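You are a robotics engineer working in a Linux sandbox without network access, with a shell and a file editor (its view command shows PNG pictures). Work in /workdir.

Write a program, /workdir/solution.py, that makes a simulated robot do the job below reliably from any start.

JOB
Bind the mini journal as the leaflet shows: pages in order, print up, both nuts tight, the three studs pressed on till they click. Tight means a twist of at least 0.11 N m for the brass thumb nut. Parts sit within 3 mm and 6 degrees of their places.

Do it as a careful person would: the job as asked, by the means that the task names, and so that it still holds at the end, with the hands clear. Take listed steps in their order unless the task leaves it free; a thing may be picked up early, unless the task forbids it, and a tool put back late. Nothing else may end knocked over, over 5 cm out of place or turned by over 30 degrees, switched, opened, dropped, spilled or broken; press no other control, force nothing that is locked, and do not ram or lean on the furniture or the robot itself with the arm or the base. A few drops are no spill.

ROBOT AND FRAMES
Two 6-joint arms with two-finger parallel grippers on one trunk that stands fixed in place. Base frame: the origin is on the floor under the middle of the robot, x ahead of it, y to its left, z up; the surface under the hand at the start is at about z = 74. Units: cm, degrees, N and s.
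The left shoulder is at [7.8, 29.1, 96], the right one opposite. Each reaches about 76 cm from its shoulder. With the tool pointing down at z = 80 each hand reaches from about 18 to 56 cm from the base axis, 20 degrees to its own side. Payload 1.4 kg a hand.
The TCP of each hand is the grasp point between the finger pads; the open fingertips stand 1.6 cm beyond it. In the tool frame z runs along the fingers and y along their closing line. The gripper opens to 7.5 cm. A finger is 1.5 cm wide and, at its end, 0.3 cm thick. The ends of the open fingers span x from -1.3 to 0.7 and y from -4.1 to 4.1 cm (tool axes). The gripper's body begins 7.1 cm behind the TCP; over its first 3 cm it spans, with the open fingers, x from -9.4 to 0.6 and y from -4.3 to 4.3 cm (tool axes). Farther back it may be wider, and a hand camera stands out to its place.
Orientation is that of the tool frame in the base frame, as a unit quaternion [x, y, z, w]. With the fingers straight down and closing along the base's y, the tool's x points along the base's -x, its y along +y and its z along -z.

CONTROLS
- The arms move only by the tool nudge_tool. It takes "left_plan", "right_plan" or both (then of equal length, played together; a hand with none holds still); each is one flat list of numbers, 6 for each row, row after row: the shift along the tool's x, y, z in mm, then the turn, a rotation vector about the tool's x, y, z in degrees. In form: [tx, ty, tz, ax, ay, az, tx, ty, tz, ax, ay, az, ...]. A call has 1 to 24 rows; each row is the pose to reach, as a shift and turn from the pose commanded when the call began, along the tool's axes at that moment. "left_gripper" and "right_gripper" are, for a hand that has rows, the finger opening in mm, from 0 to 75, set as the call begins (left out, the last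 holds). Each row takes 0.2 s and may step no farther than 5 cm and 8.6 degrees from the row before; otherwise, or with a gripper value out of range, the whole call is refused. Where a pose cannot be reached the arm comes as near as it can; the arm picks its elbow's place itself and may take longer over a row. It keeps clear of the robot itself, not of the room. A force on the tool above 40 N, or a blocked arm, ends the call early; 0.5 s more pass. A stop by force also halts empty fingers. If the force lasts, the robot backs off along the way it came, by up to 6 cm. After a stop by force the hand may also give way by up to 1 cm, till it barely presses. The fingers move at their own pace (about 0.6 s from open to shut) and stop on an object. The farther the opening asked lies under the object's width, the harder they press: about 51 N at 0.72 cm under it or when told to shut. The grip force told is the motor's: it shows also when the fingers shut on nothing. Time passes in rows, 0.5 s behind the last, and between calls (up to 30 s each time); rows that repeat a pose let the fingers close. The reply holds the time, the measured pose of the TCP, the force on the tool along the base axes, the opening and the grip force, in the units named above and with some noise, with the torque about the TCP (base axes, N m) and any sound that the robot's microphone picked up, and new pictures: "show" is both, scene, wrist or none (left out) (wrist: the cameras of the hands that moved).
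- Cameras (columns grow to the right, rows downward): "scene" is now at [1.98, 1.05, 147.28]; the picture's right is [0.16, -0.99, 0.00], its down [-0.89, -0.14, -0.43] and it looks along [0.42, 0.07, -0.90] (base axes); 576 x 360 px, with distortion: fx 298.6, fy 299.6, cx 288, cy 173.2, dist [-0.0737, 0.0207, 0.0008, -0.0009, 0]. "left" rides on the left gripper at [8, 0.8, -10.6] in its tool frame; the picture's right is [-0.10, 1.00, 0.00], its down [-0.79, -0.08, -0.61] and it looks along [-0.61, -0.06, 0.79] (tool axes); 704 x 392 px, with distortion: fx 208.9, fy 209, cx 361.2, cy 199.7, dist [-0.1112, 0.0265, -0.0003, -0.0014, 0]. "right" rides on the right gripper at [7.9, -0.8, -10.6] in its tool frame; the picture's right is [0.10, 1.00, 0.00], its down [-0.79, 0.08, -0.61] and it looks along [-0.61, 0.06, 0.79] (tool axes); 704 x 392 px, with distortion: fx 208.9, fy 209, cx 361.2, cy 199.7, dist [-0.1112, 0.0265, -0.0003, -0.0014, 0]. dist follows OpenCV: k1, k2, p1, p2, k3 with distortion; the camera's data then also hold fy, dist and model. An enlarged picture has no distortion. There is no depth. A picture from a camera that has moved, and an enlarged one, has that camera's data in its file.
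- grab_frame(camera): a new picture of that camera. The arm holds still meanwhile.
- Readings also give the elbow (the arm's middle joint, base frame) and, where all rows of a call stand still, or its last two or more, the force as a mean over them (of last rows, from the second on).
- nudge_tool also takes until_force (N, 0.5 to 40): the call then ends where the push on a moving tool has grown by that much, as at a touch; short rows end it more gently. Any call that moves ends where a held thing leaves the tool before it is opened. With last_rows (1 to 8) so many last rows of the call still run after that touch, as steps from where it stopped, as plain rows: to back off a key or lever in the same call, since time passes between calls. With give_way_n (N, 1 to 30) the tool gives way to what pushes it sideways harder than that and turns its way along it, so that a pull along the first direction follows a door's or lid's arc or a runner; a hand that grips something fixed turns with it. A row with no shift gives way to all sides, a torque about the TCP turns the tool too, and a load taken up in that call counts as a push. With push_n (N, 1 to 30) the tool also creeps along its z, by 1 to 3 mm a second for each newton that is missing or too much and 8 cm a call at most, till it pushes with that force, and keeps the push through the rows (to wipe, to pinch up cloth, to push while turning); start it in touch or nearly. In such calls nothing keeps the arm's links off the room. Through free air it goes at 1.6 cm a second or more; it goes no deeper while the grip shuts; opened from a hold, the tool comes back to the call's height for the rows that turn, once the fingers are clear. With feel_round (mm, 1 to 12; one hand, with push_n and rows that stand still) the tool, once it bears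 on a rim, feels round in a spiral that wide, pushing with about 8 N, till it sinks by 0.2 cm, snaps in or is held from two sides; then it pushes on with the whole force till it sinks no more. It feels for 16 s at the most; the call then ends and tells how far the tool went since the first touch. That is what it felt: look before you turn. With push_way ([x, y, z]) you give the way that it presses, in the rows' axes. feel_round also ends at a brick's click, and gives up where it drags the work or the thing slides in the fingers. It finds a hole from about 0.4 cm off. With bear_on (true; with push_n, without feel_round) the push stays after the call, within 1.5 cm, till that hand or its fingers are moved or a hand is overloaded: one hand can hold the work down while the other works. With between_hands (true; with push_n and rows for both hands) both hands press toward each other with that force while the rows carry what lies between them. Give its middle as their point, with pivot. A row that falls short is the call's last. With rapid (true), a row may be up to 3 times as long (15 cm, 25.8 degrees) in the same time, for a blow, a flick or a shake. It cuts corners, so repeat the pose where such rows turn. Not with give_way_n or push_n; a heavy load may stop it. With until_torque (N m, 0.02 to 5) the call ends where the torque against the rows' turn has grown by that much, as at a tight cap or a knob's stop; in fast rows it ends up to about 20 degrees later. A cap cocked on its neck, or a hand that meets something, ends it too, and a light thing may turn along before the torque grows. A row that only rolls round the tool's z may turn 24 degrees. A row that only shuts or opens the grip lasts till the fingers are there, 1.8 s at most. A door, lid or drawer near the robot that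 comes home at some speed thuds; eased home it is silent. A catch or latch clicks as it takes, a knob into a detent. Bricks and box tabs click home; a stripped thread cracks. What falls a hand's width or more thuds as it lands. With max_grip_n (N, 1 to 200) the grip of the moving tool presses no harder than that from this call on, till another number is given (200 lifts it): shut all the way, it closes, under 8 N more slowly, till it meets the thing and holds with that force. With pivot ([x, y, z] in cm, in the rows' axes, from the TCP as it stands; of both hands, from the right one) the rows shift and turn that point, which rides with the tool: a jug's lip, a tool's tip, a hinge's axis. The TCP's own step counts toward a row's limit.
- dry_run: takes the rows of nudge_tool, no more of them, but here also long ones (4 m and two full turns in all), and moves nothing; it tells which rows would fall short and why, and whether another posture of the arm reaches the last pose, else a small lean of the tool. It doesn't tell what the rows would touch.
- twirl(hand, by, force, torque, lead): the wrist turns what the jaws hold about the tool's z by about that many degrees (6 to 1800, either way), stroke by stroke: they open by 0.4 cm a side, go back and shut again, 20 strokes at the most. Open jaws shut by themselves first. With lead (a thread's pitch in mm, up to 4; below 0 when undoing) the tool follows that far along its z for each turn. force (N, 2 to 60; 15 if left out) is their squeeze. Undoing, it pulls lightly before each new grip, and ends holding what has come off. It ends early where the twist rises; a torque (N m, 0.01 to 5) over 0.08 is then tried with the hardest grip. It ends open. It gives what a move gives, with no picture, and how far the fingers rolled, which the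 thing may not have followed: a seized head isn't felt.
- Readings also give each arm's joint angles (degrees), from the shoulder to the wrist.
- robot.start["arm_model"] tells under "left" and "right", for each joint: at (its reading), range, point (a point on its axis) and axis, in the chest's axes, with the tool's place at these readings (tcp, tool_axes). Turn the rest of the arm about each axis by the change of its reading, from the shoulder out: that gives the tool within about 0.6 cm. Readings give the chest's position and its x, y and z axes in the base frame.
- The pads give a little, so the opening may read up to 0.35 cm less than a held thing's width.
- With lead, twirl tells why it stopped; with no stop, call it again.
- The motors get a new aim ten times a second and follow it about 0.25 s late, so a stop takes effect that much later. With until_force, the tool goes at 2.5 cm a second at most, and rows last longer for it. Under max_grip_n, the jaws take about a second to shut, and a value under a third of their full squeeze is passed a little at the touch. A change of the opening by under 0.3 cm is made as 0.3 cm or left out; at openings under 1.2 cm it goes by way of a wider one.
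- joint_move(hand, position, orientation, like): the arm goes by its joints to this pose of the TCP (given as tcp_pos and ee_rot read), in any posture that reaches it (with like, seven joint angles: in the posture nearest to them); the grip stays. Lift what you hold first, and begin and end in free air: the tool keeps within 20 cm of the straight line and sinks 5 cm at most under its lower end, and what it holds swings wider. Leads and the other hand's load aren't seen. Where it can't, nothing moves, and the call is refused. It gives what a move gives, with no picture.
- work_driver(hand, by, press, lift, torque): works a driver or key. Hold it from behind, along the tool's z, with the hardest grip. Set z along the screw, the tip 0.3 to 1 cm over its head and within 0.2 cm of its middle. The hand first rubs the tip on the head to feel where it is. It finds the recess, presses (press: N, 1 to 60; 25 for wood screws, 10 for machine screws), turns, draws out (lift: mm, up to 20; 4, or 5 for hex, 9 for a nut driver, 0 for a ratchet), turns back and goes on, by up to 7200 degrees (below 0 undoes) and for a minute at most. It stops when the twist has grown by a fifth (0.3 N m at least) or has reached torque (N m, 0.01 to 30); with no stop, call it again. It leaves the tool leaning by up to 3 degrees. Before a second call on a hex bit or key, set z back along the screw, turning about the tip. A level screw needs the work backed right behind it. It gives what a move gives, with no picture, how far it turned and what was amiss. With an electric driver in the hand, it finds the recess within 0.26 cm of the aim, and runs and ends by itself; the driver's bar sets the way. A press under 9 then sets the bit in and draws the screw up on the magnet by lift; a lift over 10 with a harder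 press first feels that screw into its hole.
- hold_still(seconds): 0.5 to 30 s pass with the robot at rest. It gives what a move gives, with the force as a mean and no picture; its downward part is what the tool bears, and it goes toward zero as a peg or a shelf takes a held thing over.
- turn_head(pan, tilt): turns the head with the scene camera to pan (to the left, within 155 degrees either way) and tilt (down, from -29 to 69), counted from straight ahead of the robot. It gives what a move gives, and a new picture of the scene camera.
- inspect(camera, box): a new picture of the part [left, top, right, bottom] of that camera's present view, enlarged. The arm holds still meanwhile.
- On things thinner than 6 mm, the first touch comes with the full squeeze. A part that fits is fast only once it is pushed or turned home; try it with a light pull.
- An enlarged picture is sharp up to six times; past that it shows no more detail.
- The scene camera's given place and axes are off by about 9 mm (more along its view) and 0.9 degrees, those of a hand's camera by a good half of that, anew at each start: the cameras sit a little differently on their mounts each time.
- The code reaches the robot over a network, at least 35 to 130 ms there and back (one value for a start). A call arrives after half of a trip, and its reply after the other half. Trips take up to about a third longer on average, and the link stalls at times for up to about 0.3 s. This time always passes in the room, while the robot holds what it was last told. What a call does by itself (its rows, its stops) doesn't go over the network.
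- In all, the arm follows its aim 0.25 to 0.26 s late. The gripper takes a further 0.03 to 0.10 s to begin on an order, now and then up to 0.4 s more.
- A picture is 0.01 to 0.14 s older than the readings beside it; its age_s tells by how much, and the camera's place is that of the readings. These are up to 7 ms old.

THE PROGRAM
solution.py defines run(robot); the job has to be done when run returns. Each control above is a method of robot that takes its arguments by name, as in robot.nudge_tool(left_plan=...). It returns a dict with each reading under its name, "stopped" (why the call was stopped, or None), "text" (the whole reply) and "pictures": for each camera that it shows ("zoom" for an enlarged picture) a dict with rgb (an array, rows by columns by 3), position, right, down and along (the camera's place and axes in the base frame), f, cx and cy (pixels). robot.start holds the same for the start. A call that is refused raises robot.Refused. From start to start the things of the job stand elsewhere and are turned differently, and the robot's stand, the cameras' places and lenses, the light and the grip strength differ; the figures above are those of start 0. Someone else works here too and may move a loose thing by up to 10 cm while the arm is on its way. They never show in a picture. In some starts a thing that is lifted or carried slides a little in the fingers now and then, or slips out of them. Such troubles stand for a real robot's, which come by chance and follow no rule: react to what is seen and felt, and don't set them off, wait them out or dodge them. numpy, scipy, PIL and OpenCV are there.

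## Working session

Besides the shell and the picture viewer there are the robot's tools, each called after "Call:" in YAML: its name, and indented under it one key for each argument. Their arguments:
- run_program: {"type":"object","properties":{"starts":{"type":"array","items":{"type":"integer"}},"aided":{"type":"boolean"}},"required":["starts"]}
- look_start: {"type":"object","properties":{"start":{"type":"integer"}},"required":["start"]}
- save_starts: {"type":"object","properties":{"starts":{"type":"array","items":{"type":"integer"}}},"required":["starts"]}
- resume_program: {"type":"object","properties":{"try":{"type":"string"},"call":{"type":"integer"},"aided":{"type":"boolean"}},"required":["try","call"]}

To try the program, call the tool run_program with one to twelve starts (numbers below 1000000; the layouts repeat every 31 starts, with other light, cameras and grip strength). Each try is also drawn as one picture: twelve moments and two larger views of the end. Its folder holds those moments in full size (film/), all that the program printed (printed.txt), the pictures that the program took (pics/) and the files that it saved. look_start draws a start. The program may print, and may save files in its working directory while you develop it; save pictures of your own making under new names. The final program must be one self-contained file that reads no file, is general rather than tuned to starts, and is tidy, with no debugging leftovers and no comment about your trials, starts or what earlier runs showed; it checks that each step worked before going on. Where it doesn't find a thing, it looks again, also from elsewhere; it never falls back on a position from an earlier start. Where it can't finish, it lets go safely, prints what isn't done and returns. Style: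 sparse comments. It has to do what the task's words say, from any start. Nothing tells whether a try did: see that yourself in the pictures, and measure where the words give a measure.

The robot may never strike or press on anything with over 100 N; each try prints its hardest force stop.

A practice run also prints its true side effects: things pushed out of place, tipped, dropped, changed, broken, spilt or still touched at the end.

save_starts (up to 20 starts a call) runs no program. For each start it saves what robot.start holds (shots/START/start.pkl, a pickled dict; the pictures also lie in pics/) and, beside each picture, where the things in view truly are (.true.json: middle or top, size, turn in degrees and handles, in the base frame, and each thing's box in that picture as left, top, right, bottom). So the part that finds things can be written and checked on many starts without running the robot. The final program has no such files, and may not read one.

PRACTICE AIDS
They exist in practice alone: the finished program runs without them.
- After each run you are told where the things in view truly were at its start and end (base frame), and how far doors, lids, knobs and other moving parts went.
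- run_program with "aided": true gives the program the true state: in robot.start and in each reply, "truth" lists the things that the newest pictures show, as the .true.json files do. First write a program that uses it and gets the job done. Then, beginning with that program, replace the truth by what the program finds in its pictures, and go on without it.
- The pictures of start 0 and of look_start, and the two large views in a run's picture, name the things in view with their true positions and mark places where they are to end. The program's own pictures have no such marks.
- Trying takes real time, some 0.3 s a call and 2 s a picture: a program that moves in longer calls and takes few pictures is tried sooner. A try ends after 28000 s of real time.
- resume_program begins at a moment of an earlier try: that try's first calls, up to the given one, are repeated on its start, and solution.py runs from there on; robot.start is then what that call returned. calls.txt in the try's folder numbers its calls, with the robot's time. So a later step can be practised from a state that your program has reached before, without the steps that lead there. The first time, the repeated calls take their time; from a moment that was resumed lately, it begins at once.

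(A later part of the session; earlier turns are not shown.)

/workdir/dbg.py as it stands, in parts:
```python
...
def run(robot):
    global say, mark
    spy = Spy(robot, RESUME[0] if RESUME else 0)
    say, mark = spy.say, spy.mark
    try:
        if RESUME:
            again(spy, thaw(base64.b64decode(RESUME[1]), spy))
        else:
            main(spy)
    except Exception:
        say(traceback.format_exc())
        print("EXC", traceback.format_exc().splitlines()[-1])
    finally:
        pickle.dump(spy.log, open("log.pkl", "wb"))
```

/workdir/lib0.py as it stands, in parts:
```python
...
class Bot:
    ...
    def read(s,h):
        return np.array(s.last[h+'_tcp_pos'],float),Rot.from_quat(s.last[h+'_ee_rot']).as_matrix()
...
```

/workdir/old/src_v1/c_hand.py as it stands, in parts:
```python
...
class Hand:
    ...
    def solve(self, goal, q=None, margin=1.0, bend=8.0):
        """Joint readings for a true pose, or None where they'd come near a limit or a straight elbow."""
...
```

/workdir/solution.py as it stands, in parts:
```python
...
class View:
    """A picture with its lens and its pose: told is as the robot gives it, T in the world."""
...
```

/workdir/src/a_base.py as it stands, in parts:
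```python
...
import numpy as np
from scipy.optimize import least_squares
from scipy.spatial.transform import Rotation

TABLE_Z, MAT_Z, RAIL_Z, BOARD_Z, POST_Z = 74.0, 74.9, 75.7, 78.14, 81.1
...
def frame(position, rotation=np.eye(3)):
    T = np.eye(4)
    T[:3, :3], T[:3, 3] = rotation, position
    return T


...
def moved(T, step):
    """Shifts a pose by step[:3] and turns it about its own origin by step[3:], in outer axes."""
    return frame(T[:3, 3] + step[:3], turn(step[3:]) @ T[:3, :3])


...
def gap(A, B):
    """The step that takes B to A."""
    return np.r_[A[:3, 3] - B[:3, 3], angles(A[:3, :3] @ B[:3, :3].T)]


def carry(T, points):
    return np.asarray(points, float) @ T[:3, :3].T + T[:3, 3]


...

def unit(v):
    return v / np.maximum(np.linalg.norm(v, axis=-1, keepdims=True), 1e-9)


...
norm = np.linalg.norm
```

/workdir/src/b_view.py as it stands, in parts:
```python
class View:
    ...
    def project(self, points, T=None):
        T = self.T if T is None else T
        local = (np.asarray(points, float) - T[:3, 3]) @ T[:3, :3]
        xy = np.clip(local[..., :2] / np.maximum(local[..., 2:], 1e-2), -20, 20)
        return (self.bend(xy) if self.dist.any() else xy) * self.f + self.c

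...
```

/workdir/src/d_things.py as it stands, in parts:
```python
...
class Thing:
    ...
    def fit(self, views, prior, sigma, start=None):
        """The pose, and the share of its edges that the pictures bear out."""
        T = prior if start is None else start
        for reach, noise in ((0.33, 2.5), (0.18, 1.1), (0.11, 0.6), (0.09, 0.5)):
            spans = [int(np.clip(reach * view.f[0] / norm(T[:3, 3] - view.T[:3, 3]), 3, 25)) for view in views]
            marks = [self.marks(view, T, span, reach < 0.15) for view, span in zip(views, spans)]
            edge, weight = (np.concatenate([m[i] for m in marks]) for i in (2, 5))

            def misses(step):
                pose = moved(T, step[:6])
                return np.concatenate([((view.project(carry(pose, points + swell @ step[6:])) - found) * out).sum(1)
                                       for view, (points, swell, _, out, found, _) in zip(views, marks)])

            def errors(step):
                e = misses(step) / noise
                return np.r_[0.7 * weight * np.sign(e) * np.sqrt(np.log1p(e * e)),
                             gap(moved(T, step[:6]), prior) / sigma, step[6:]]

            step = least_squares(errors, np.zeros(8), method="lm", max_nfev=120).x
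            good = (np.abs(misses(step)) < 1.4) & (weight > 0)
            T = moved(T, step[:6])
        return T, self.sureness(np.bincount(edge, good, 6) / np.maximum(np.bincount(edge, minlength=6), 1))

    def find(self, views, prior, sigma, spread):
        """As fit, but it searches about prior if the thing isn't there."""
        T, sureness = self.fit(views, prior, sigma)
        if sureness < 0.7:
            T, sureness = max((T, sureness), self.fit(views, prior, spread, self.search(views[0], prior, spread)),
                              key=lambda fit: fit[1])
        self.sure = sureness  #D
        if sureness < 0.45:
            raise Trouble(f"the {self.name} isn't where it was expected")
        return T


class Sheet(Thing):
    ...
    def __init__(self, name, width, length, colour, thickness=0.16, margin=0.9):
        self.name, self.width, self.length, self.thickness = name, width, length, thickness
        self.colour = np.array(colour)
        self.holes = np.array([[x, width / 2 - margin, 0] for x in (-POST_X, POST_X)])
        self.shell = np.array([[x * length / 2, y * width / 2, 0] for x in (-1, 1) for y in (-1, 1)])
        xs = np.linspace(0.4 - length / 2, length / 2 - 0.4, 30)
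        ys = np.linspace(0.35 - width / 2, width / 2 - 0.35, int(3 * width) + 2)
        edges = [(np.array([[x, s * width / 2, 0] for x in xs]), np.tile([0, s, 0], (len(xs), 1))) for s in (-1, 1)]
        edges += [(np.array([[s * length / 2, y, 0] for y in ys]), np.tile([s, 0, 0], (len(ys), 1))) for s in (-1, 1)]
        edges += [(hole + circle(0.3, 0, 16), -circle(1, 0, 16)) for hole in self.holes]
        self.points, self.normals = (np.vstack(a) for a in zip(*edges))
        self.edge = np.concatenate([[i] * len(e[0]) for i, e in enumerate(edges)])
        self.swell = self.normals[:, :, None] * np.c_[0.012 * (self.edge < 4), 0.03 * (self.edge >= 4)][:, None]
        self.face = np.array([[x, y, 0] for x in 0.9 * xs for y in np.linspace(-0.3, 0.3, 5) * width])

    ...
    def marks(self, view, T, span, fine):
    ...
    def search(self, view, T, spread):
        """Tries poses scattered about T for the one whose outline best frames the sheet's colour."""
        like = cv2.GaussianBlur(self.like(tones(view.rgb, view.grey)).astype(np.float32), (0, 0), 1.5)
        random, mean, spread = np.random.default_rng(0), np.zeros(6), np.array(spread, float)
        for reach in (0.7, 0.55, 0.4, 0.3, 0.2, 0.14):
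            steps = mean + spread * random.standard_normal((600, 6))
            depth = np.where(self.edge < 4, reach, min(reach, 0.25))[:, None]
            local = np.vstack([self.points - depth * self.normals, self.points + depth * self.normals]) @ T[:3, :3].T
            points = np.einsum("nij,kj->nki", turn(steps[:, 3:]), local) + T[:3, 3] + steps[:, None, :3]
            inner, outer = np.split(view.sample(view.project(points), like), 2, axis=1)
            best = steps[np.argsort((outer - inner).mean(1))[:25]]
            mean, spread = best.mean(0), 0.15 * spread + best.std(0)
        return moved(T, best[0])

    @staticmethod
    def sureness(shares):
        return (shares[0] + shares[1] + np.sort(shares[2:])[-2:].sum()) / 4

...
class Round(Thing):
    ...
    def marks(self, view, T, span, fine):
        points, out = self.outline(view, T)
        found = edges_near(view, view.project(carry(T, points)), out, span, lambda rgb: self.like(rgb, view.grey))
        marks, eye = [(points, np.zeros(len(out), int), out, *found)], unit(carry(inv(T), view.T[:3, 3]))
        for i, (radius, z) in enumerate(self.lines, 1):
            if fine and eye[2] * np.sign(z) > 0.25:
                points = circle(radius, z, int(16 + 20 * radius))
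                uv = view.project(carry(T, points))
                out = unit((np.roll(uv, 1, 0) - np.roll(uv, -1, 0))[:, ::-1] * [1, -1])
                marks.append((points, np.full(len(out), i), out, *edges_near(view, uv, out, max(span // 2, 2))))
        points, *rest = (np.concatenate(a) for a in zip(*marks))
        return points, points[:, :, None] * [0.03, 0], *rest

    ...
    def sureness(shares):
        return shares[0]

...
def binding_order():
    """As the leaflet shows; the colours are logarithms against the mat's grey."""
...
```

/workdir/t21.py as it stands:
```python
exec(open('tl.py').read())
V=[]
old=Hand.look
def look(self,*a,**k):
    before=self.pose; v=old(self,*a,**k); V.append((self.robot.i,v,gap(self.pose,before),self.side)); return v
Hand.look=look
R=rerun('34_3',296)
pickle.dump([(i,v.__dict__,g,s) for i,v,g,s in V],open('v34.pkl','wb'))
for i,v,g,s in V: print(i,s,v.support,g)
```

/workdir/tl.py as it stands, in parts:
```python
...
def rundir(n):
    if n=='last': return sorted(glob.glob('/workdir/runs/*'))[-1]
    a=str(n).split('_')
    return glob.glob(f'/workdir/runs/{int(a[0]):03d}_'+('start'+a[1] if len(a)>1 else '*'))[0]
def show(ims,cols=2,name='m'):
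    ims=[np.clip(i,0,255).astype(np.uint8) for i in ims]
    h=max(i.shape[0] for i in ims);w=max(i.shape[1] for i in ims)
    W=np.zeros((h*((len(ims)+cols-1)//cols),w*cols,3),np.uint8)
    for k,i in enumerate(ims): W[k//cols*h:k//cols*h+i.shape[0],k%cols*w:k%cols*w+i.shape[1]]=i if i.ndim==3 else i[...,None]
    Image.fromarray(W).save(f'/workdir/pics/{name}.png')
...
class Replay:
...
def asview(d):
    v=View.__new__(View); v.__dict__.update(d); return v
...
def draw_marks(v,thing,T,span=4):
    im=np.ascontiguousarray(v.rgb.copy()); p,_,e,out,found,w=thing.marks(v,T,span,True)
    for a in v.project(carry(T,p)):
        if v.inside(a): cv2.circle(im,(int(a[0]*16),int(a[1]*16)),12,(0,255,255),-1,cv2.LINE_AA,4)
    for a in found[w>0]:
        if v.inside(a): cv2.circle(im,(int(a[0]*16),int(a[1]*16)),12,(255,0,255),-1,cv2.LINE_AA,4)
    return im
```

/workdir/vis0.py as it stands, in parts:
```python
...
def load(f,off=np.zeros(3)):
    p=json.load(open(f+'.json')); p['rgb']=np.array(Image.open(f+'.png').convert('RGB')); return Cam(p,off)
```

View /workdir/pics/m.png

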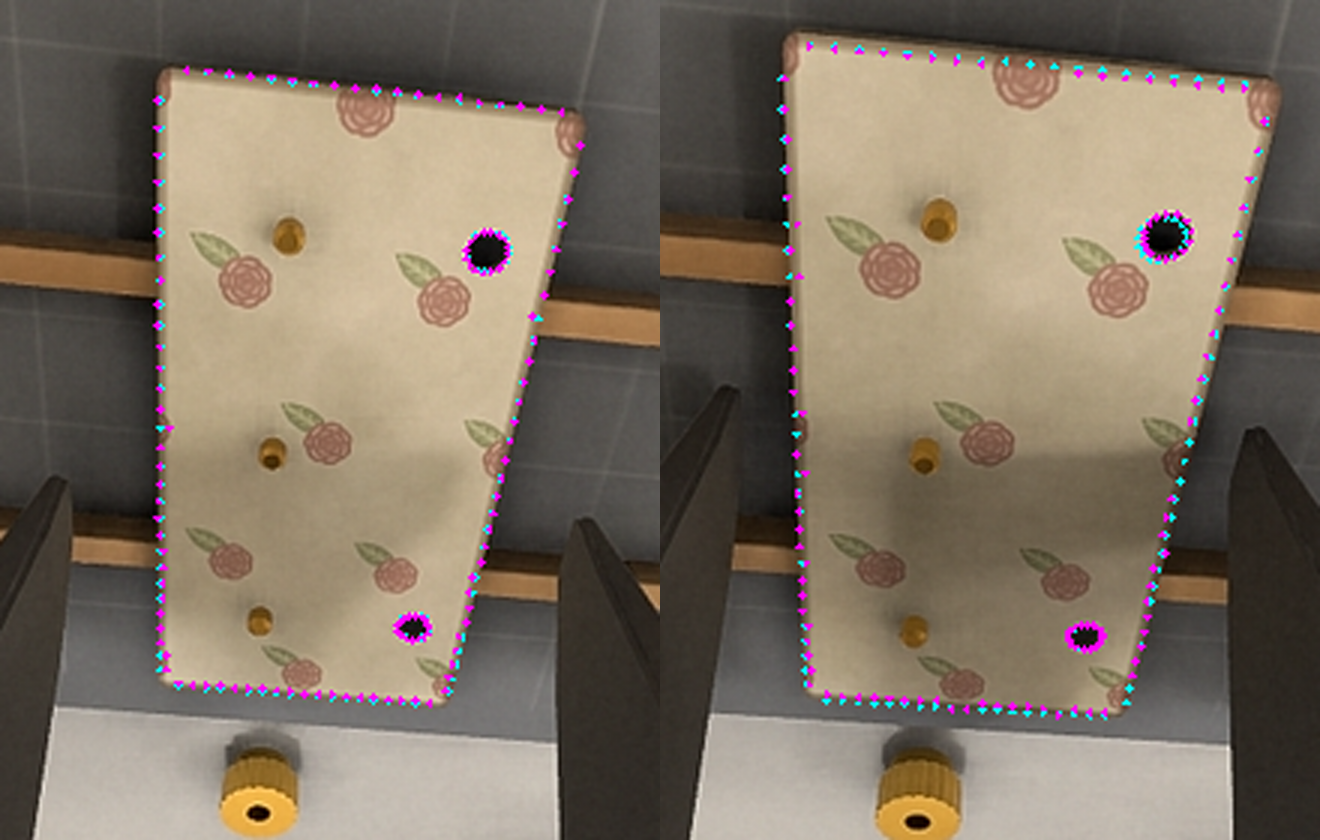

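```bash
cd /workdir && python3 - <<'E'
def sub(f,a,b):
    s=open(f).read(); assert s.count(a)==1,(f,a,s.count(a)); open(f,'w').write(s.replace(a,b))
sub('src/d_things.py','''        self.swell = self.normals[:, :, None] * np.c_[0.012 * (self.edge < 4), 0.03 * (self.edge >= 4)][:, None]
''','''        sides, along = np.eye(6)[self.edge, :4], np.where(self.edge < 2, *(self.points[:, :2] / self.shell[-1, :2]).T)
        vague = 0.025 if thickness < 0.2 else 0.06
        self.swell = self.normals[:, :, None] * np.c_[vague * sides, vague / 2 * sides * along[:, None], 0.03 * (self.edge > 3)][:, None]
''')
sub('src/d_things.py','np.zeros(8), method="lm", max_nfev=120','np.zeros(6 + marks[0][1].shape[2]), method="lm", max_nfev=200')
sub('src/d_things.py','points[:, :, None] * [0.03, 0]','points[:, :, None] * 0.03')
E
cat > t22.py <<'E'
exec(open('tl.py').read())
import re
V={i:asview(d) for i,d,g,s in pickle.load(open('v34.pkl','rb'))}
S={s.name:s for s in binding_order()}
TR={'red':(-7.5,23),'yellow':(7.5,-13.9),'blue':(7.5,32),'brown':(-7.5,-22.9),'pink':(7.5,14),'green':(-7.5,32.1),'orange':(-7.5,-14),'purple':(7.5,23.1),'teal':(-7.5,14),'cover':(7.5,-23)}
t=time.time()
for l in open(rundir('34_3')+'/dbg.txt'):
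    m=re.match(r'\[(\d+) \d+\] == (\w+( page)?)',l)
    if m: c=S[m.group(2)]
    m=re.match(r'\[(\d+) \d+\]    lying (.*)',l)
    if m:
        v=V[int(m.group(1))]; T0=frame([*TR[c.name.split()[0]],RAIL_Z+c.thickness])
        T,s=c.fit([v],T0,[0.5,0.5,0.3,3,3,4]); T2,s2=c.fit([v],T0,[0.5,0.5,0.02,.1,.1,3])
        print(m.group(1),c.name[:6],v.support,gap(T,T0),round(s,2),gap(T2,T0)[[0,1,5]],round(s2,2),'  old',m.group(2)[:42])
print(time.time()-t)
E
python3 t22.py
```

```text
26 red pa 26 [-0.01  0.02  0.05  0.23  0.09  0.02] 0.88 [ 0.02  0.02 -0.01] 0.88   old [-7.51 23.02 75.91] [0.34 0.05 0.01] 0.88 
28 red pa 19 [-0.03 -0.01 -0.12 -0.18  2.8  -0.51] 0.77 [ 0.02  0.02 -0.02] 0.83   old [-7.53 22.99 75.72] [-0.34  2.76 -0.54] 0.
63 yellow 45 [ 0.02  0.    0.01 -0.12  0.18 -0.08] 0.99 [ 0.02  0.   -0.08] 0.99   old [  7.51 -13.9   75.9 ] [-0.22  0.45 -0.05]
65 yellow 33 [ 0.01 -0.    0.03 -0.02  0.33 -0.03] 1.0 [ 0.03  0.   -0.06] 1.0   old [  7.51 -13.91  75.91] [-0.11  0.44 -0.02]
92 blue p 16 [ 0.    0.04  0.01 -0.11  0.32 -0.01] 1.0 [ 0.01  0.04 -0.02] 1.0   old [ 7.74 32.04 75.75] [-0.74  1.45  0.01] 1.
94 blue p 10 [0.   0.04 0.01 0.01 0.16 0.02] 0.98 [0.01 0.05 0.01] 0.98   old [ 7.5  32.04 75.88] [0.01 0.18 0.01] 0.98 
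123 brown  46 [ 0.04 -0.04 -0.04  0.13 -0.16 -0.02] 0.97 [ 0.02 -0.04 -0.01] 0.96   old [ -7.47 -22.95  75.88] [ 0.64 -1.21  0.12]
125 brown  34 [ 0.04 -0.03 -0.04  0.06 -0.14  0.02] 0.87 [ 0.02 -0.04  0.04] 0.89   old [ -7.45 -22.93  75.96] [-0.12 -0.17  0.04]
165 pink p 38 [0.01 0.01 0.01 0.13 0.03 0.04] 1.0 [0.01 0.01 0.03] 1.0   old [ 7.51 14.01 75.86] [ 0.2  -0.02  0.03] 1.
167 pink p 27 [0.   0.02 0.02 0.06 0.14 0.05] 1.0 [0.02 0.02 0.04] 1.0   old [ 7.5  14.01 75.88] [0.11 0.08 0.05] 0.99 
182 green  44 [-0.01  0.03  0.05 -0.14  0.13 -0.06] 0.99 [ 0.01  0.03 -0.06] 0.98   old [-7.5  32.13 75.9 ] [-0.07  0.01 -0.08] 0.
184 green  36 [-0.01  0.03  0.04  0.01  0.14 -0.05] 0.94 [ 0.02  0.03 -0.08] 0.95   old [-7.51 32.13 75.89] [ 0.28  0.11 -0.06] 0.
205 orange 62 [0.02 0.05 0.   0.08 0.05 0.01] 0.87 [ 0.02  0.05 -0.  ] 0.87   old [ -7.48 -13.95  75.86] [ 0.01  0.08 -0.  ]
207 orange 49 [ 0.02  0.05  0.    0.01  0.02 -0.02] 0.87 [ 0.02  0.05 -0.03] 0.87   old [ -7.48 -13.96  75.87] [-0.05  0.06 -0.02]
229 purple 42 [ 0.02  0.    0.01 -0.02  0.21  0.02] 0.99 [ 0.02 -0.    0.03] 0.99   old [ 7.66 23.11 75.83] [-0.94  1.15  0.02] 0.
231 purple 33 [ 0.02 -0.    0.01  0.01  0.18  0.01] 0.89 [ 0.02 -0.    0.03] 0.89   old [ 7.51 23.1  75.87] [-0.    0.18  0.02] 0.
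252 teal p 58 [ 0.02  0.01 -0.01  0.56  0.14  0.07] 0.89 [0.02 0.02 0.02] 0.89   old [-7.49 14.01 75.85] [0.63 0.   0.04] 0.89 
254 teal p 48 [ 0.02  0.02 -0.01  0.2  -0.15  0.03] 0.89 [0.02 0.01 0.04] 0.89   old [-7.48 14.01 75.84] [ 0.4  -0.32  0.02] 0.
280 cover 58 [-0.03 -0.01  0.1   0.59  0.84  0.15] 0.95 [0.02 0.01 0.01] 0.92   old [  7.47 -23.    76.  ] [1.26 0.82 0.14] 0.
282 cover 44 [ 0.1   0.04 -0.14  0.24 -0.67 -0.08] 0.83 [ 0.02  0.01 -0.02] 0.77   old [  7.69 -22.97  75.66] [ 0.3  -0.72  0.08]
285 cover 56 [-0.03 -0.01  0.09  0.49  0.81  0.15] 0.93 [0.02 0.01 0.01] 0.93   old [  7.48 -23.    75.98] [1.17 0.77 0.1 ] 0.
288 cover 59 [-0.03 -0.01  0.1   0.54  0.92  0.16] 0.94 [0.02 0.01 0.  ] 0.93   old [  7.47 -23.    76.  ] [1.22 0.86 0.11] 0.
290 cover 43 [ 0.05  0.02 -0.07  0.38 -0.2  -0.09] 0.79 [ 0.02  0.01 -0.03] 0.8   old [  7.7  -22.97  75.66] [ 0.24 -0.71  0.08]
293 cover 56 [-0.03 -0.01  0.1   0.52  0.88  0.15] 0.94 [0.02 0.01 0.01] 0.92   old [  7.47 -23.    75.99] [1.25 0.8  0.11] 0.
3.6939876079559326
```

```bash
cd /workdir && cat > t23.py <<'E'
exec(open('tl.py').read())
import re
V={i:asview(d) for i,d,g,s in pickle.load(open('v34.pkl','rb'))}
S={s.name:s for s in binding_order()}
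TR={'red':(-7.5,23),'yellow':(7.5,-13.9),'blue':(7.5,32),'brown':(-7.5,-22.9),'pink':(7.5,14),'green':(-7.5,32.1),'orange':(-7.5,-14),'purple':(7.5,23.1),'teal':(-7.5,14),'cover':(7.5,-23)}
t=time.time(); rng=np.random.default_rng(0)
for l in open(rundir('34_3')+'/dbg.txt'):
    m=re.match(r'\[(\d+) \d+\] == (\w+( page)?)',l)
    if m: c=S[m.group(2)]
    m=re.match(r'\[(\d+) \d+\]    lying (.*)',l)
    if m and int(m.group(1))<285:
        v=V[int(m.group(1))]; T0=frame([*TR[c.name.split()[0]],RAIL_Z+c.thickness]); E=[];SS=[]
        for k in range(8):
            P=moved(T0,rng.standard_normal(6)*[0.25,0.25,0.05,0.3,0.3,2])
            T=c.find([v],P,[0.5,0.5,0.3,3,3,4],[1.2, 1.2, 0.6, 5, 5, 8]); E.append(np.abs(carry(T,c.holes)-carry(T0,c.holes)).max()); SS.append(c.sure)
        print(m.group(1),c.name[:6],np.array(E),np.array(SS))
print(time.time()-t)
E
python3 t23.py
```

```text
26 red pa [0.07 0.06 0.64 0.06 0.06 0.63 0.35 0.06] [0.88 0.88 0.75 0.88 0.88 0.77 0.82 0.88]
28 red pa [0.14 0.61 0.24 0.04 0.05 0.28 0.31 0.23] [0.76 0.74 0.75 0.85 0.85 0.74 0.78 0.73]
63 yellow [0.02 0.02 0.02 0.02 0.02 0.02 0.02 0.02] [0.99 0.99 0.99 0.99 0.99 0.99 0.99 0.99]
65 yellow [0.04 0.05 0.05 0.05 0.05 0.04 0.05 0.05] [1. 1. 1. 1. 1. 1. 1. 1.]
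92 blue p [0.23 0.04 0.04 0.04 0.04 0.04 0.04 0.04] [1. 1. 1. 1. 1. 1. 1. 1.]
94 blue p [0.22 0.05 0.22 0.05 0.05 0.05 0.05 0.05] [0.99 0.98 0.99 0.98 0.98 0.98 0.98 0.98]
123 brown  [0.04 0.04 0.04 0.04 0.04 0.04 0.04 0.21] [0.97 0.96 0.97 0.96 0.97 0.97 0.97 0.82]
125 brown  [0.04 0.36 0.37 0.05 0.04 0.04 0.05 0.06] [0.88 0.85 0.72 0.88 0.87 0.87 0.87 0.87]
165 pink p [0.02 0.02 0.02 0.02 0.02 0.02 0.02 0.02] [1. 1. 1. 1. 1. 1. 1. 1.]
167 pink p [0.03 0.03 0.02 0.03 0.03 0.03 0.03 0.03] [1.   1.   0.99 1.   1.   1.   1.   1.  ]
182 green  [0.05 0.06 0.05 0.06 0.05 0.05 0.05 0.06] [0.99 0.99 0.99 0.99 0.99 0.99 0.99 0.99]
184 green  [0.05 0.04 0.05 0.05 0.04 0.04 0.05 0.05] [0.95 0.94 0.94 0.95 0.94 0.95 0.94 0.95]
205 orange [0.05 0.05 0.05 0.05 0.05 0.05 0.05 0.05] [0.87 0.87 0.87 0.87 0.88 0.87 0.87 0.87]
207 orange [0.05 0.05 0.05 0.05 0.05 0.05 0.05 0.05] [0.87 0.87 0.87 0.87 0.87 0.87 0.87 0.87]
229 purple [0.03 0.02 0.16 0.02 0.03 0.02 0.02 0.03] [0.99 0.99 0.98 0.99 0.99 0.99 0.99 0.99]
231 purple [0.02 0.15 0.02 0.02 0.02 0.02 0.02 0.02] [0.9  0.85 0.9  0.89 0.89 0.9  0.89 0.89]
252 teal p [0.02 0.02 0.02 0.02 0.02 0.02 0.02 0.02] [0.89 0.89 0.89 0.89 0.89 0.89 0.89 0.89]
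254 teal p [0.02 0.02 0.02 0.02 0.02 0.02 0.02 0.02] [0.89 0.89 0.89 0.89 0.89 0.89 0.89 0.89]
280 cover [0.17 0.16 0.17 0.17 0.15 0.19 0.17 0.17] [0.95 0.94 0.95 0.95 0.95 0.95 0.95 0.95]
282 cover [0.19 0.15 0.2  0.14 0.14 0.11 0.18 0.13] [0.87 0.86 0.85 0.77 0.79 0.79 0.86 0.86]
20.440799474716187
```

```bash
cd /workdir && python3 - <<'E'
def sub(f,a,b):
    s=open(f).read(); assert s.count(a)==1,(f,a,s.count(a)); open(f,'w').write(s.replace(a,b))
sub('src/a_base.py','from scipy.optimize import least_squares\n','')
sub('src/a_base.py','''def unit(v):''','''def best_step(misses, weight, off, sigma):
    """The step that best cancels misses(step), of which large ones count little, and off, in sigmas."""
    step = np.zeros(len(off))
    e = misses(step)
    E = np.array([misses(0.01 * nudge) - e for nudge in np.eye(len(off))]).T / 0.01
    for _ in range(20):
        W = E.T * weight ** 2 / (1 + (e + E @ step) ** 2)
        step = -np.linalg.solve(W @ E + np.diag(sigma ** -2.0), W @ e + off / sigma ** 2)
    return step


def unit(v):''')
sub('src/b_view.py','''    def errors(step):
        C = moved(T, step)
        d = rays @ C[:3, :3].T
        e = weight * ((C[:3, 3] + d * (MAT_Z - C[2, 3]) / np.minimum(d[:, 2:], -1e-3))[rows, axes[use]] - lines)
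        return np.r_[np.sign(e) * np.sqrt(np.log1p(e * e)), gap(C, prior) / sigma]

    return moved(T, least_squares(errors, np.zeros(6), method="lm", max_nfev=150, diff_step=None).x)
''','''    def misses(step):
        C = moved(T, step)
        d = rays @ C[:3, :3].T
        return weight * ((C[:3, 3] + d * (MAT_Z - C[2, 3]) / np.minimum(d[:, 2:], -1e-3))[rows, axes[use]] - lines)

    for _ in range(2):
        T = moved(T, best_step(misses, 1.0, gap(T, prior), sigma))
    return T
''')
s=open('src/d_things.py').read()
i=s.index('        for reach, noise in ((0.33'); j=s.index('        return T, self.sureness(')
s=s[:i]+'''        for reach, noise, give in ((0.4, 3.5, 0.2), (0.3, 2.0, 0.2), (0.18, 1.1, 0.6), (0.11, 0.6, 1), (0.09, 0.5, 1)):
            spans = [int(np.clip(reach * view.f[0] / norm(T[:3, 3] - view.T[:3, 3]), 3, 25)) for view in views]
            marks = [self.marks(view, T, span, reach < 0.15) for view, span in zip(views, spans)]
            edge, weight = (np.concatenate([m[i] for m in marks]) for i in (2, 5))
            swells = np.ones(marks[0][1].shape[2])

            def misses(step):
                pose = moved(T, step[:6])
                return np.concatenate([((view.project(carry(pose, points + swell @ step[6:])) - found) * out).sum(1)
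                                       for view, (points, swell, _, out, found, _) in zip(views, marks)]) / noise

            step = best_step(misses, 0.7 * weight, np.r_[gap(T, prior), 0 * swells], np.r_[sigma, give * swells])
            good = (np.abs(misses(step)) < 2.8) & (weight > 0)
            T = moved(T, step[:6])
'''+s[j:]
open('src/d_things.py','w').write(s)
E
python3 t23.py; time python3 t21.py | head -14
```

```text
26 red pa [0.06 0.06 0.64 0.06 0.06 0.35 0.34 0.06] [0.88 0.88 0.75 0.88 0.88 0.81 0.84 0.88]
28 red pa [0.63 0.31 0.31 0.04 0.05 0.31 0.3  0.31] [0.78 0.78 0.77 0.85 0.85 0.78 0.77 0.77]
63 yellow [0.02 0.02 0.02 0.02 0.02 0.02 0.02 0.02] [0.99 0.99 0.99 0.99 0.99 0.99 0.99 0.99]
65 yellow [0.05 0.05 0.05 0.05 0.05 0.04 0.05 0.05] [1. 1. 1. 1. 1. 1. 1. 1.]
92 blue p [0.23 0.04 0.04 0.04 0.04 0.04 0.04 0.04] [1. 1. 1. 1. 1. 1. 1. 1.]
94 blue p [0.22 0.05 0.22 0.05 0.05 0.23 0.05 0.05] [0.99 0.98 0.99 0.98 0.98 0.99 0.98 0.98]
123 brown  [0.04 0.04 0.05 0.04 0.04 0.04 0.04 0.04] [0.97 0.97 0.97 0.97 0.97 0.97 0.97 0.97]
125 brown  [0.04 0.08 0.18 0.05 0.04 0.04 0.05 0.06] [0.88 0.86 0.72 0.87 0.87 0.87 0.86 0.86]
165 pink p [0.02 0.02 0.02 0.02 0.02 0.02 0.02 0.02] [1. 1. 1. 1. 1. 1. 1. 1.]
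167 pink p [0.03 0.03 0.03 0.03 0.03 0.03 0.03 0.03] [1. 1. 1. 1. 1. 1. 1. 1.]
182 green  [0.05 0.06 0.05 0.06 0.05 0.05 0.04 0.06] [0.99 0.99 0.99 0.99 0.99 0.99 0.99 0.99]
184 green  [0.05 0.04 0.05 0.05 0.04 0.04 0.05 0.04] [0.95 0.95 0.95 0.95 0.95 0.95 0.95 0.95]
205 orange [0.05 0.05 0.05 0.05 0.05 0.05 0.05 0.05] [0.87 0.87 0.87 0.87 0.87 0.87 0.87 0.87]
207 orange [0.05 0.05 0.07 0.05 0.05 0.05 0.05 0.05] [0.87 0.87 0.81 0.87 0.87 0.87 0.87 0.87]
229 purple [0.02 0.02 0.16 0.8  0.02 0.56 0.02 0.02] [0.99 0.99 0.98 0.72 0.99 0.71 0.99 0.91]
231 purple [0.02 0.02 0.02 0.02 0.02 0.02 0.02 0.02] [0.9  0.89 0.9  0.89 0.89 0.9  0.89 0.9 ]
252 teal p [0.02 0.03 0.02 0.02 0.02 0.02 0.02 0.02] [0.89 0.89 0.89 0.89 0.89 0.89 0.89 0.89]
254 teal p [0.02 0.02 0.02 0.02 0.02 0.02 0.02 0.02] [0.89 0.89 0.89 0.89 0.89 0.89 0.89 0.89]
280 cover [0.18 0.17 0.17 0.17 0.15 0.19 0.17 0.17] [0.95 0.95 0.95 0.95 0.94 0.95 0.95 0.95]
282 cover [0.2  0.2  0.21 0.19 0.19 0.19 0.05 0.2 ] [0.87 0.85 0.86 0.85 0.85 0.85 0.78 0.86]
4.603536605834961
replay: diverged at 76: inspect vs nudge_tool
13 right 115 [-0.19 -0.16  0.18  3.05 -1.37 -1.57]
15 right 81 [-0.04 -0.11 -0.49 -0.04 -0.05 -0.18]
21 left 95 [-0.03 -0.78  0.08 -0.9  -0.96  0.37]
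23 left 82 [ 0.07 -0.05 -0.07 -0.04 -0.11  0.  ]
26 left 26 [-0.04  0.05  0.25 -0.33  0.02 -0.04]
28 left 19 [-0.01  0.   -0.03  0.04  0.03  0.06]
31 left 18 [-0.07 -0.05 -0.03 -0.02 -0.06 -0.18]
33 left 47 [ 0.    0.08 -0.06  0.09  0.08  0.04]
35 left 43 [ 0.01  0.04 -0.03  0.04 -0.02  0.09]
40 left 42 [-0.1  -0.04 -0.08  0.04 -0.   -0.1 ]
42 left 41 [-0.06 -0.02 -0.04 -0.05 -0.02 -0.04]
44 left 46 [-0.05  0.01 -0.05  0.04  0.1  -0.05]
49 left 45 [-0.05  0.06 -0.06  0.16  0.04 -0.01]
real	0m11.192s
user	0m10.754s
sys	0m0.536s
```

```bash
cd /workdir && cat > t24.py <<'E'
exec(open('tl.py').read())
V={i:asview(d) for i,d,g,s in pickle.load(open('v34.pkl','rb'))}
S=binding_order(); ims=[]; rng=np.random.default_rng(1)
for i,c,xy in ((94,S[2],(7.5,32)),(28,S[0],(-7.5,23))):
    v=V[i]; T0=frame([*xy,75.86]); got=[]
    for k in range(30):
        P=moved(T0,rng.standard_normal(6)*[0.25,0.25,0.05,0.3,0.3,2])
        T,s=c.fit([v],P,[0.5,0.5,0.3,3,3,4]); got.append((np.abs(carry(T,c.holes)-carry(T0,c.holes)).max(),s,T))
    got.sort(key=lambda g:g[0]); e,s,T=got[-4]; print(e,s,gap(T,T0))
    im=draw_marks(v,c,T); uv=v.project(T0[:3,3]).astype(int)
    ims.append(cv2.resize(im[max(uv[1]-150,0):uv[1]+130,max(uv[0]-115,0):uv[0]+115],None,fx=3,fy=3,interpolation=cv2.INTER_CUBIC))
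show(ims)
E
python3 t24.py
```

```text
Traceback (most recent call last):
  File "/workdir/t24.py", line 5, in <module>
    v=V[i]; T0=frame([*xy,75.86]); got=[]
      ~^^^
KeyError: 94
```

View /workdir/pics/m.png

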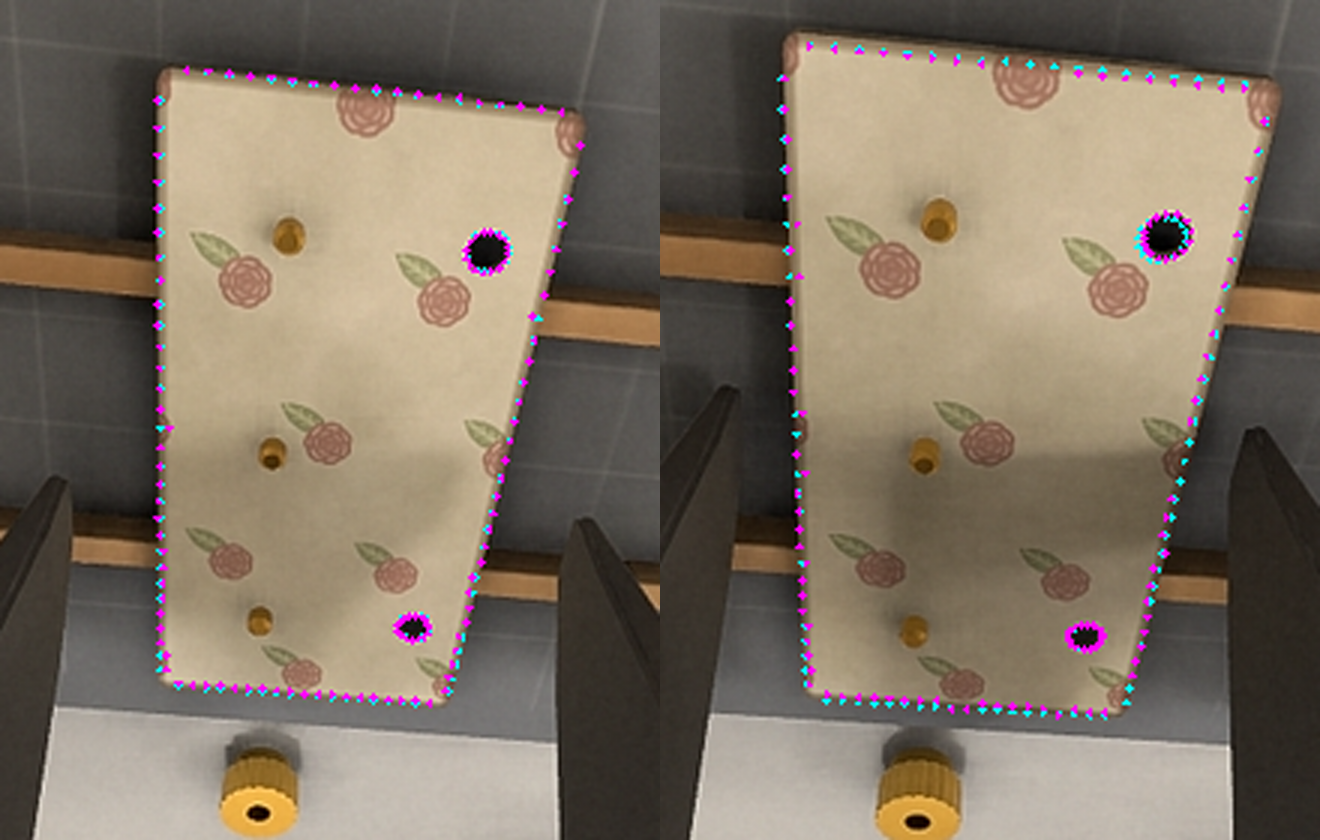

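```bash
cd /workdir && python3 - <<'E'
s=open('dbg.py').read()
s=s.replace('''    say, mark = spy.say, spy.mark
''','''    say, mark = spy.say, spy.mark
    seen, plain = {}, View.__init__

    def noting(view, picture):
        plain(view, picture)
        seen[spy.first + len(spy.log) - 1] = view.__dict__
        for old in list(seen.values())[-12:-11]:
            old["rgb"] = None
    View.__init__ = noting
''')
s=s.replace('''        pickle.dump(spy.log, open("log.pkl", "wb"))''','''        pickle.dump(spy.log, open("log.pkl", "wb"))
        pickle.dump({k: dict(v, rgb=None) for k, v in seen.items()}, open("views.pkl", "wb"))''')
s=s.replace('''        for old in list(seen.values())[-12:-11]:
            old["rgb"] = None
''','')
s=s.replace('''        seen[spy.first + len(spy.log) - 1] = view.__dict__
''','''        seen[spy.first + len(spy.log) - 1] = view.__dict__
        for k in list(seen)[-40:-39]:
            seen[k] = dict(seen[k], rgb=None)
''')
open('dbg.py','w').write(s)
E
cat >> tl.py <<'E'
_runs={}
def getview(n,call):
    if n not in _runs: _runs[n]=(Replay(n),pickle.load(open(rundir(n)+'/views.pkl','rb')))
    R,V=_runs[n]; call=max(k for k in V if k<=call); v=asview(V[call])
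    v.rgb=np.array(Image.open(list(R.at[call-R.first].values())[0]).convert('RGB')).astype(np.float32); return v
E
cat > t21.py <<'E'
exec(open('tl.py').read())
R=Replay('34_3'); G={}; exec(open(R.d+'/solution.py').read(),G); G['say']=lambda *a:None; G['mark']=G['say']
seen={}; plain=G['View'].__init__
def noting(view,p):
    plain(view,p); seen[R.i]=view.__dict__
G['View'].__init__=noting
G['main'](R)
pickle.dump({k:dict(v,rgb=None) for k,v in seen.items()},open(R.d+'/views.pkl','wb'))
E
python3 t21.py; sed -i "s/^V={i:asview.*//; s/v=V\[\(.*\)\]; T0/v=getview('34_3',\1); T0/" t22.py t23.py t24.py; python3 t24.py
```

```text
0.21937809637324657 0.9916666666666667 [ 0.22  0.06 -0.08 -0.68  0.85  0.  ]
0.6053271372784228 0.71875 [-0.6   0.02  0.02  0.06  0.02  0.02]
```

View /workdir/pics/m.png

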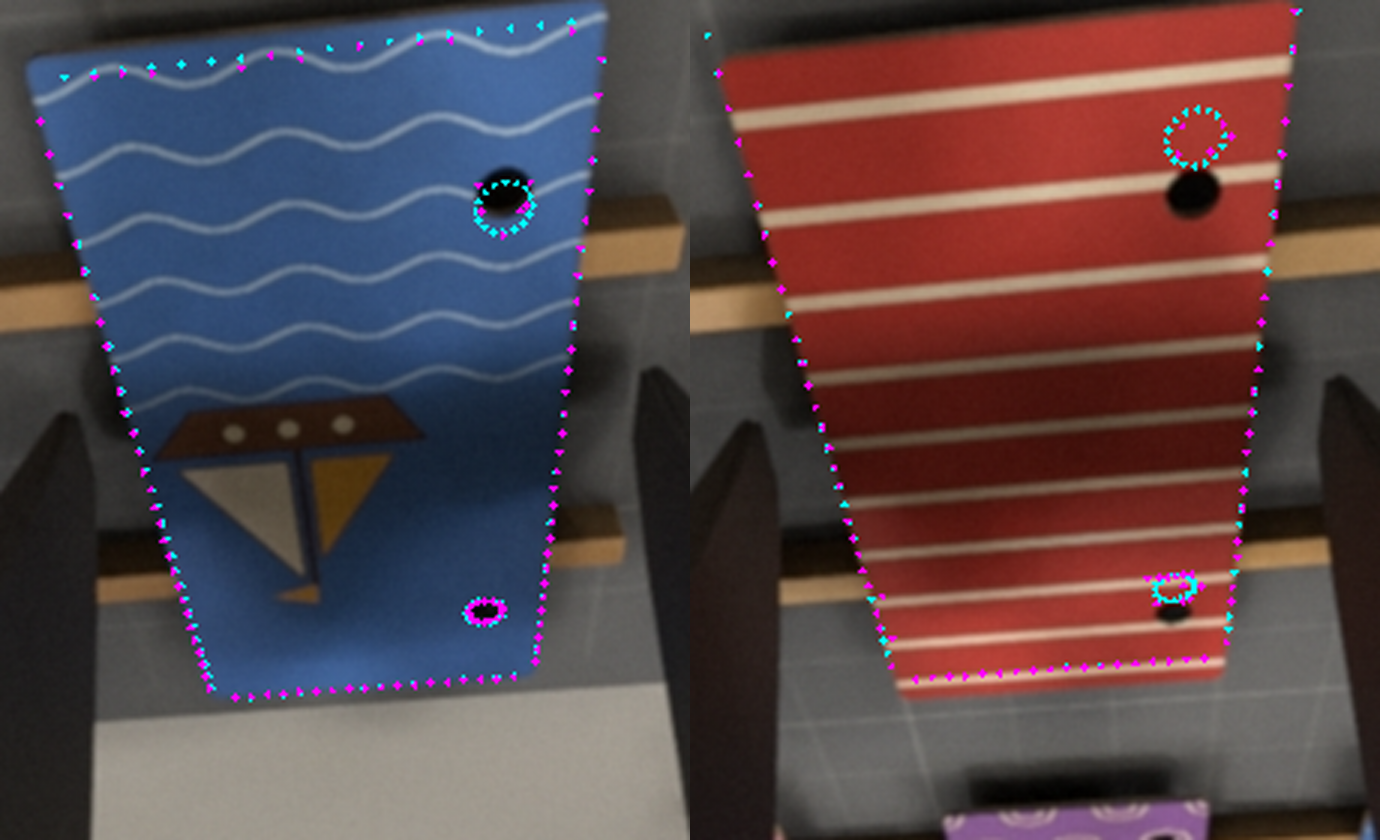

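```bash
cd /workdir && python3 - <<'E'
def sub(f,a,b):
    s=open(f).read(); assert s.count(a)==1,(f,a,s.count(a)); open(f,'w').write(s.replace(a,b))
s=open('src/d_things.py').read()
i=s.index('    def find(self'); j=s.index('        self.sure = sureness')
s=s[:i]+'''    def find(self, views, prior, sigma, spread):
        """The pose within sigma of prior or, if the pictures speak against that, within spread."""
        T, sureness = self.fit(views, prior, sigma)
        strained = norm(gap(T, prior) / sigma) > 4.5
        if sureness < 0.85 or strained:
            fits = [self.fit(views, prior, spread, start) for start in [T] + self.search(views[0], prior, spread)]
            best = max(fits, key=lambda fit: fit[1])
            if strained or best[1] > sureness + 0.1:
                T, sureness = best
'''+s[j:]
open('src/d_things.py','w').write(s)
sub('src/d_things.py','''        return moved(T, best[0])
''','''        return [moved(T, best[0]) @ frame([x, 0, 0]) for x in (0, -0.3, 0.3)]
''')
sub('src/d_things.py','''for the one whose outline best frames the sheet's colour."""''','''for those whose outline best frames the sheet's colour."""''')
sub('src/d_things.py','''(shares[0] + shares[1] + np.sort(shares[2:])[-2:].sum()) / 4''','''shares.mean()''')
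E
python3 t23.py
```

```text
26 red pa [0.06 0.06 0.07 0.06 0.06 0.07 0.07 0.06] [0.81 0.81 0.81 0.81 0.8  0.81 0.81 0.81]
28 red pa [0.05 0.31 0.31 0.04 0.05 0.31 0.3  0.31] [0.79 0.7  0.69 0.79 0.79 0.7  0.69 0.69]
63 yellow [0.02 0.02 0.02 0.02 0.02 0.02 0.02 0.02] [0.99 0.99 0.99 0.99 0.99 0.99 0.99 0.99]
65 yellow [0.05 0.05 0.05 0.05 0.05 0.04 0.05 0.05] [1. 1. 1. 1. 1. 1. 1. 1.]
92 blue p [0.04 0.04 0.04 0.04 0.04 0.04 0.04 0.04] [1. 1. 1. 1. 1. 1. 1. 1.]
94 blue p [0.05 0.05 0.05 0.05 0.05 0.05 0.05 0.05] [0.94 0.94 0.94 0.94 0.94 0.94 0.94 0.94]
123 brown  [0.04 0.04 0.05 0.04 0.04 0.04 0.04 0.04] [0.98 0.98 0.98 0.98 0.98 0.98 0.98 0.98]
125 brown  [0.04 0.08 0.05 0.05 0.05 0.04 0.05 0.06] [0.78 0.76 0.78 0.76 0.77 0.77 0.76 0.77]
165 pink p [0.02 0.02 0.02 0.02 0.02 0.02 0.02 0.02] [1. 1. 1. 1. 1. 1. 1. 1.]
167 pink p [0.03 0.03 0.03 0.03 0.03 0.03 0.03 0.03] [1. 1. 1. 1. 1. 1. 1. 1.]
182 green  [0.05 0.06 0.05 0.06 0.05 0.05 0.04 0.06] [0.99 0.99 0.99 0.99 0.99 0.99 0.99 0.99]
184 green  [0.05 0.04 0.05 0.05 0.04 0.04 0.05 0.04] [0.86 0.88 0.88 0.87 0.87 0.86 0.86 0.87]
205 orange [0.05 0.05 0.05 0.05 0.05 0.05 0.05 0.05] [0.77 0.77 0.77 0.77 0.77 0.77 0.77 0.77]
207 orange [0.05 0.05 0.05 0.05 0.05 0.05 0.05 0.05] [0.77 0.77 0.77 0.77 0.77 0.77 0.77 0.77]
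229 purple [0.02 0.02 0.03 0.03 0.02 0.03 0.02 0.03] [0.95 0.95 0.95 0.95 0.95 0.95 0.95 0.95]
231 purple [0.02 0.02 0.02 0.02 0.02 0.02 0.02 0.02] [0.77 0.77 0.78 0.77 0.77 0.78 0.77 0.78]
252 teal p [0.02 0.03 0.02 0.02 0.02 0.02 0.02 0.02] [0.84 0.84 0.85 0.84 0.85 0.85 0.84 0.85]
254 teal p [0.02 0.02 0.02 0.02 0.02 0.02 0.02 0.02] [0.83 0.83 0.83 0.83 0.83 0.83 0.83 0.83]
280 cover [0.18 0.17 0.17 0.17 0.15 0.19 0.17 0.17] [0.97 0.97 0.97 0.97 0.96 0.97 0.97 0.97]
282 cover [0.2  0.2  0.21 0.19 0.19 0.19 0.05 0.2 ] [0.84 0.84 0.84 0.82 0.83 0.83 0.77 0.84]
17.52849555015564
```

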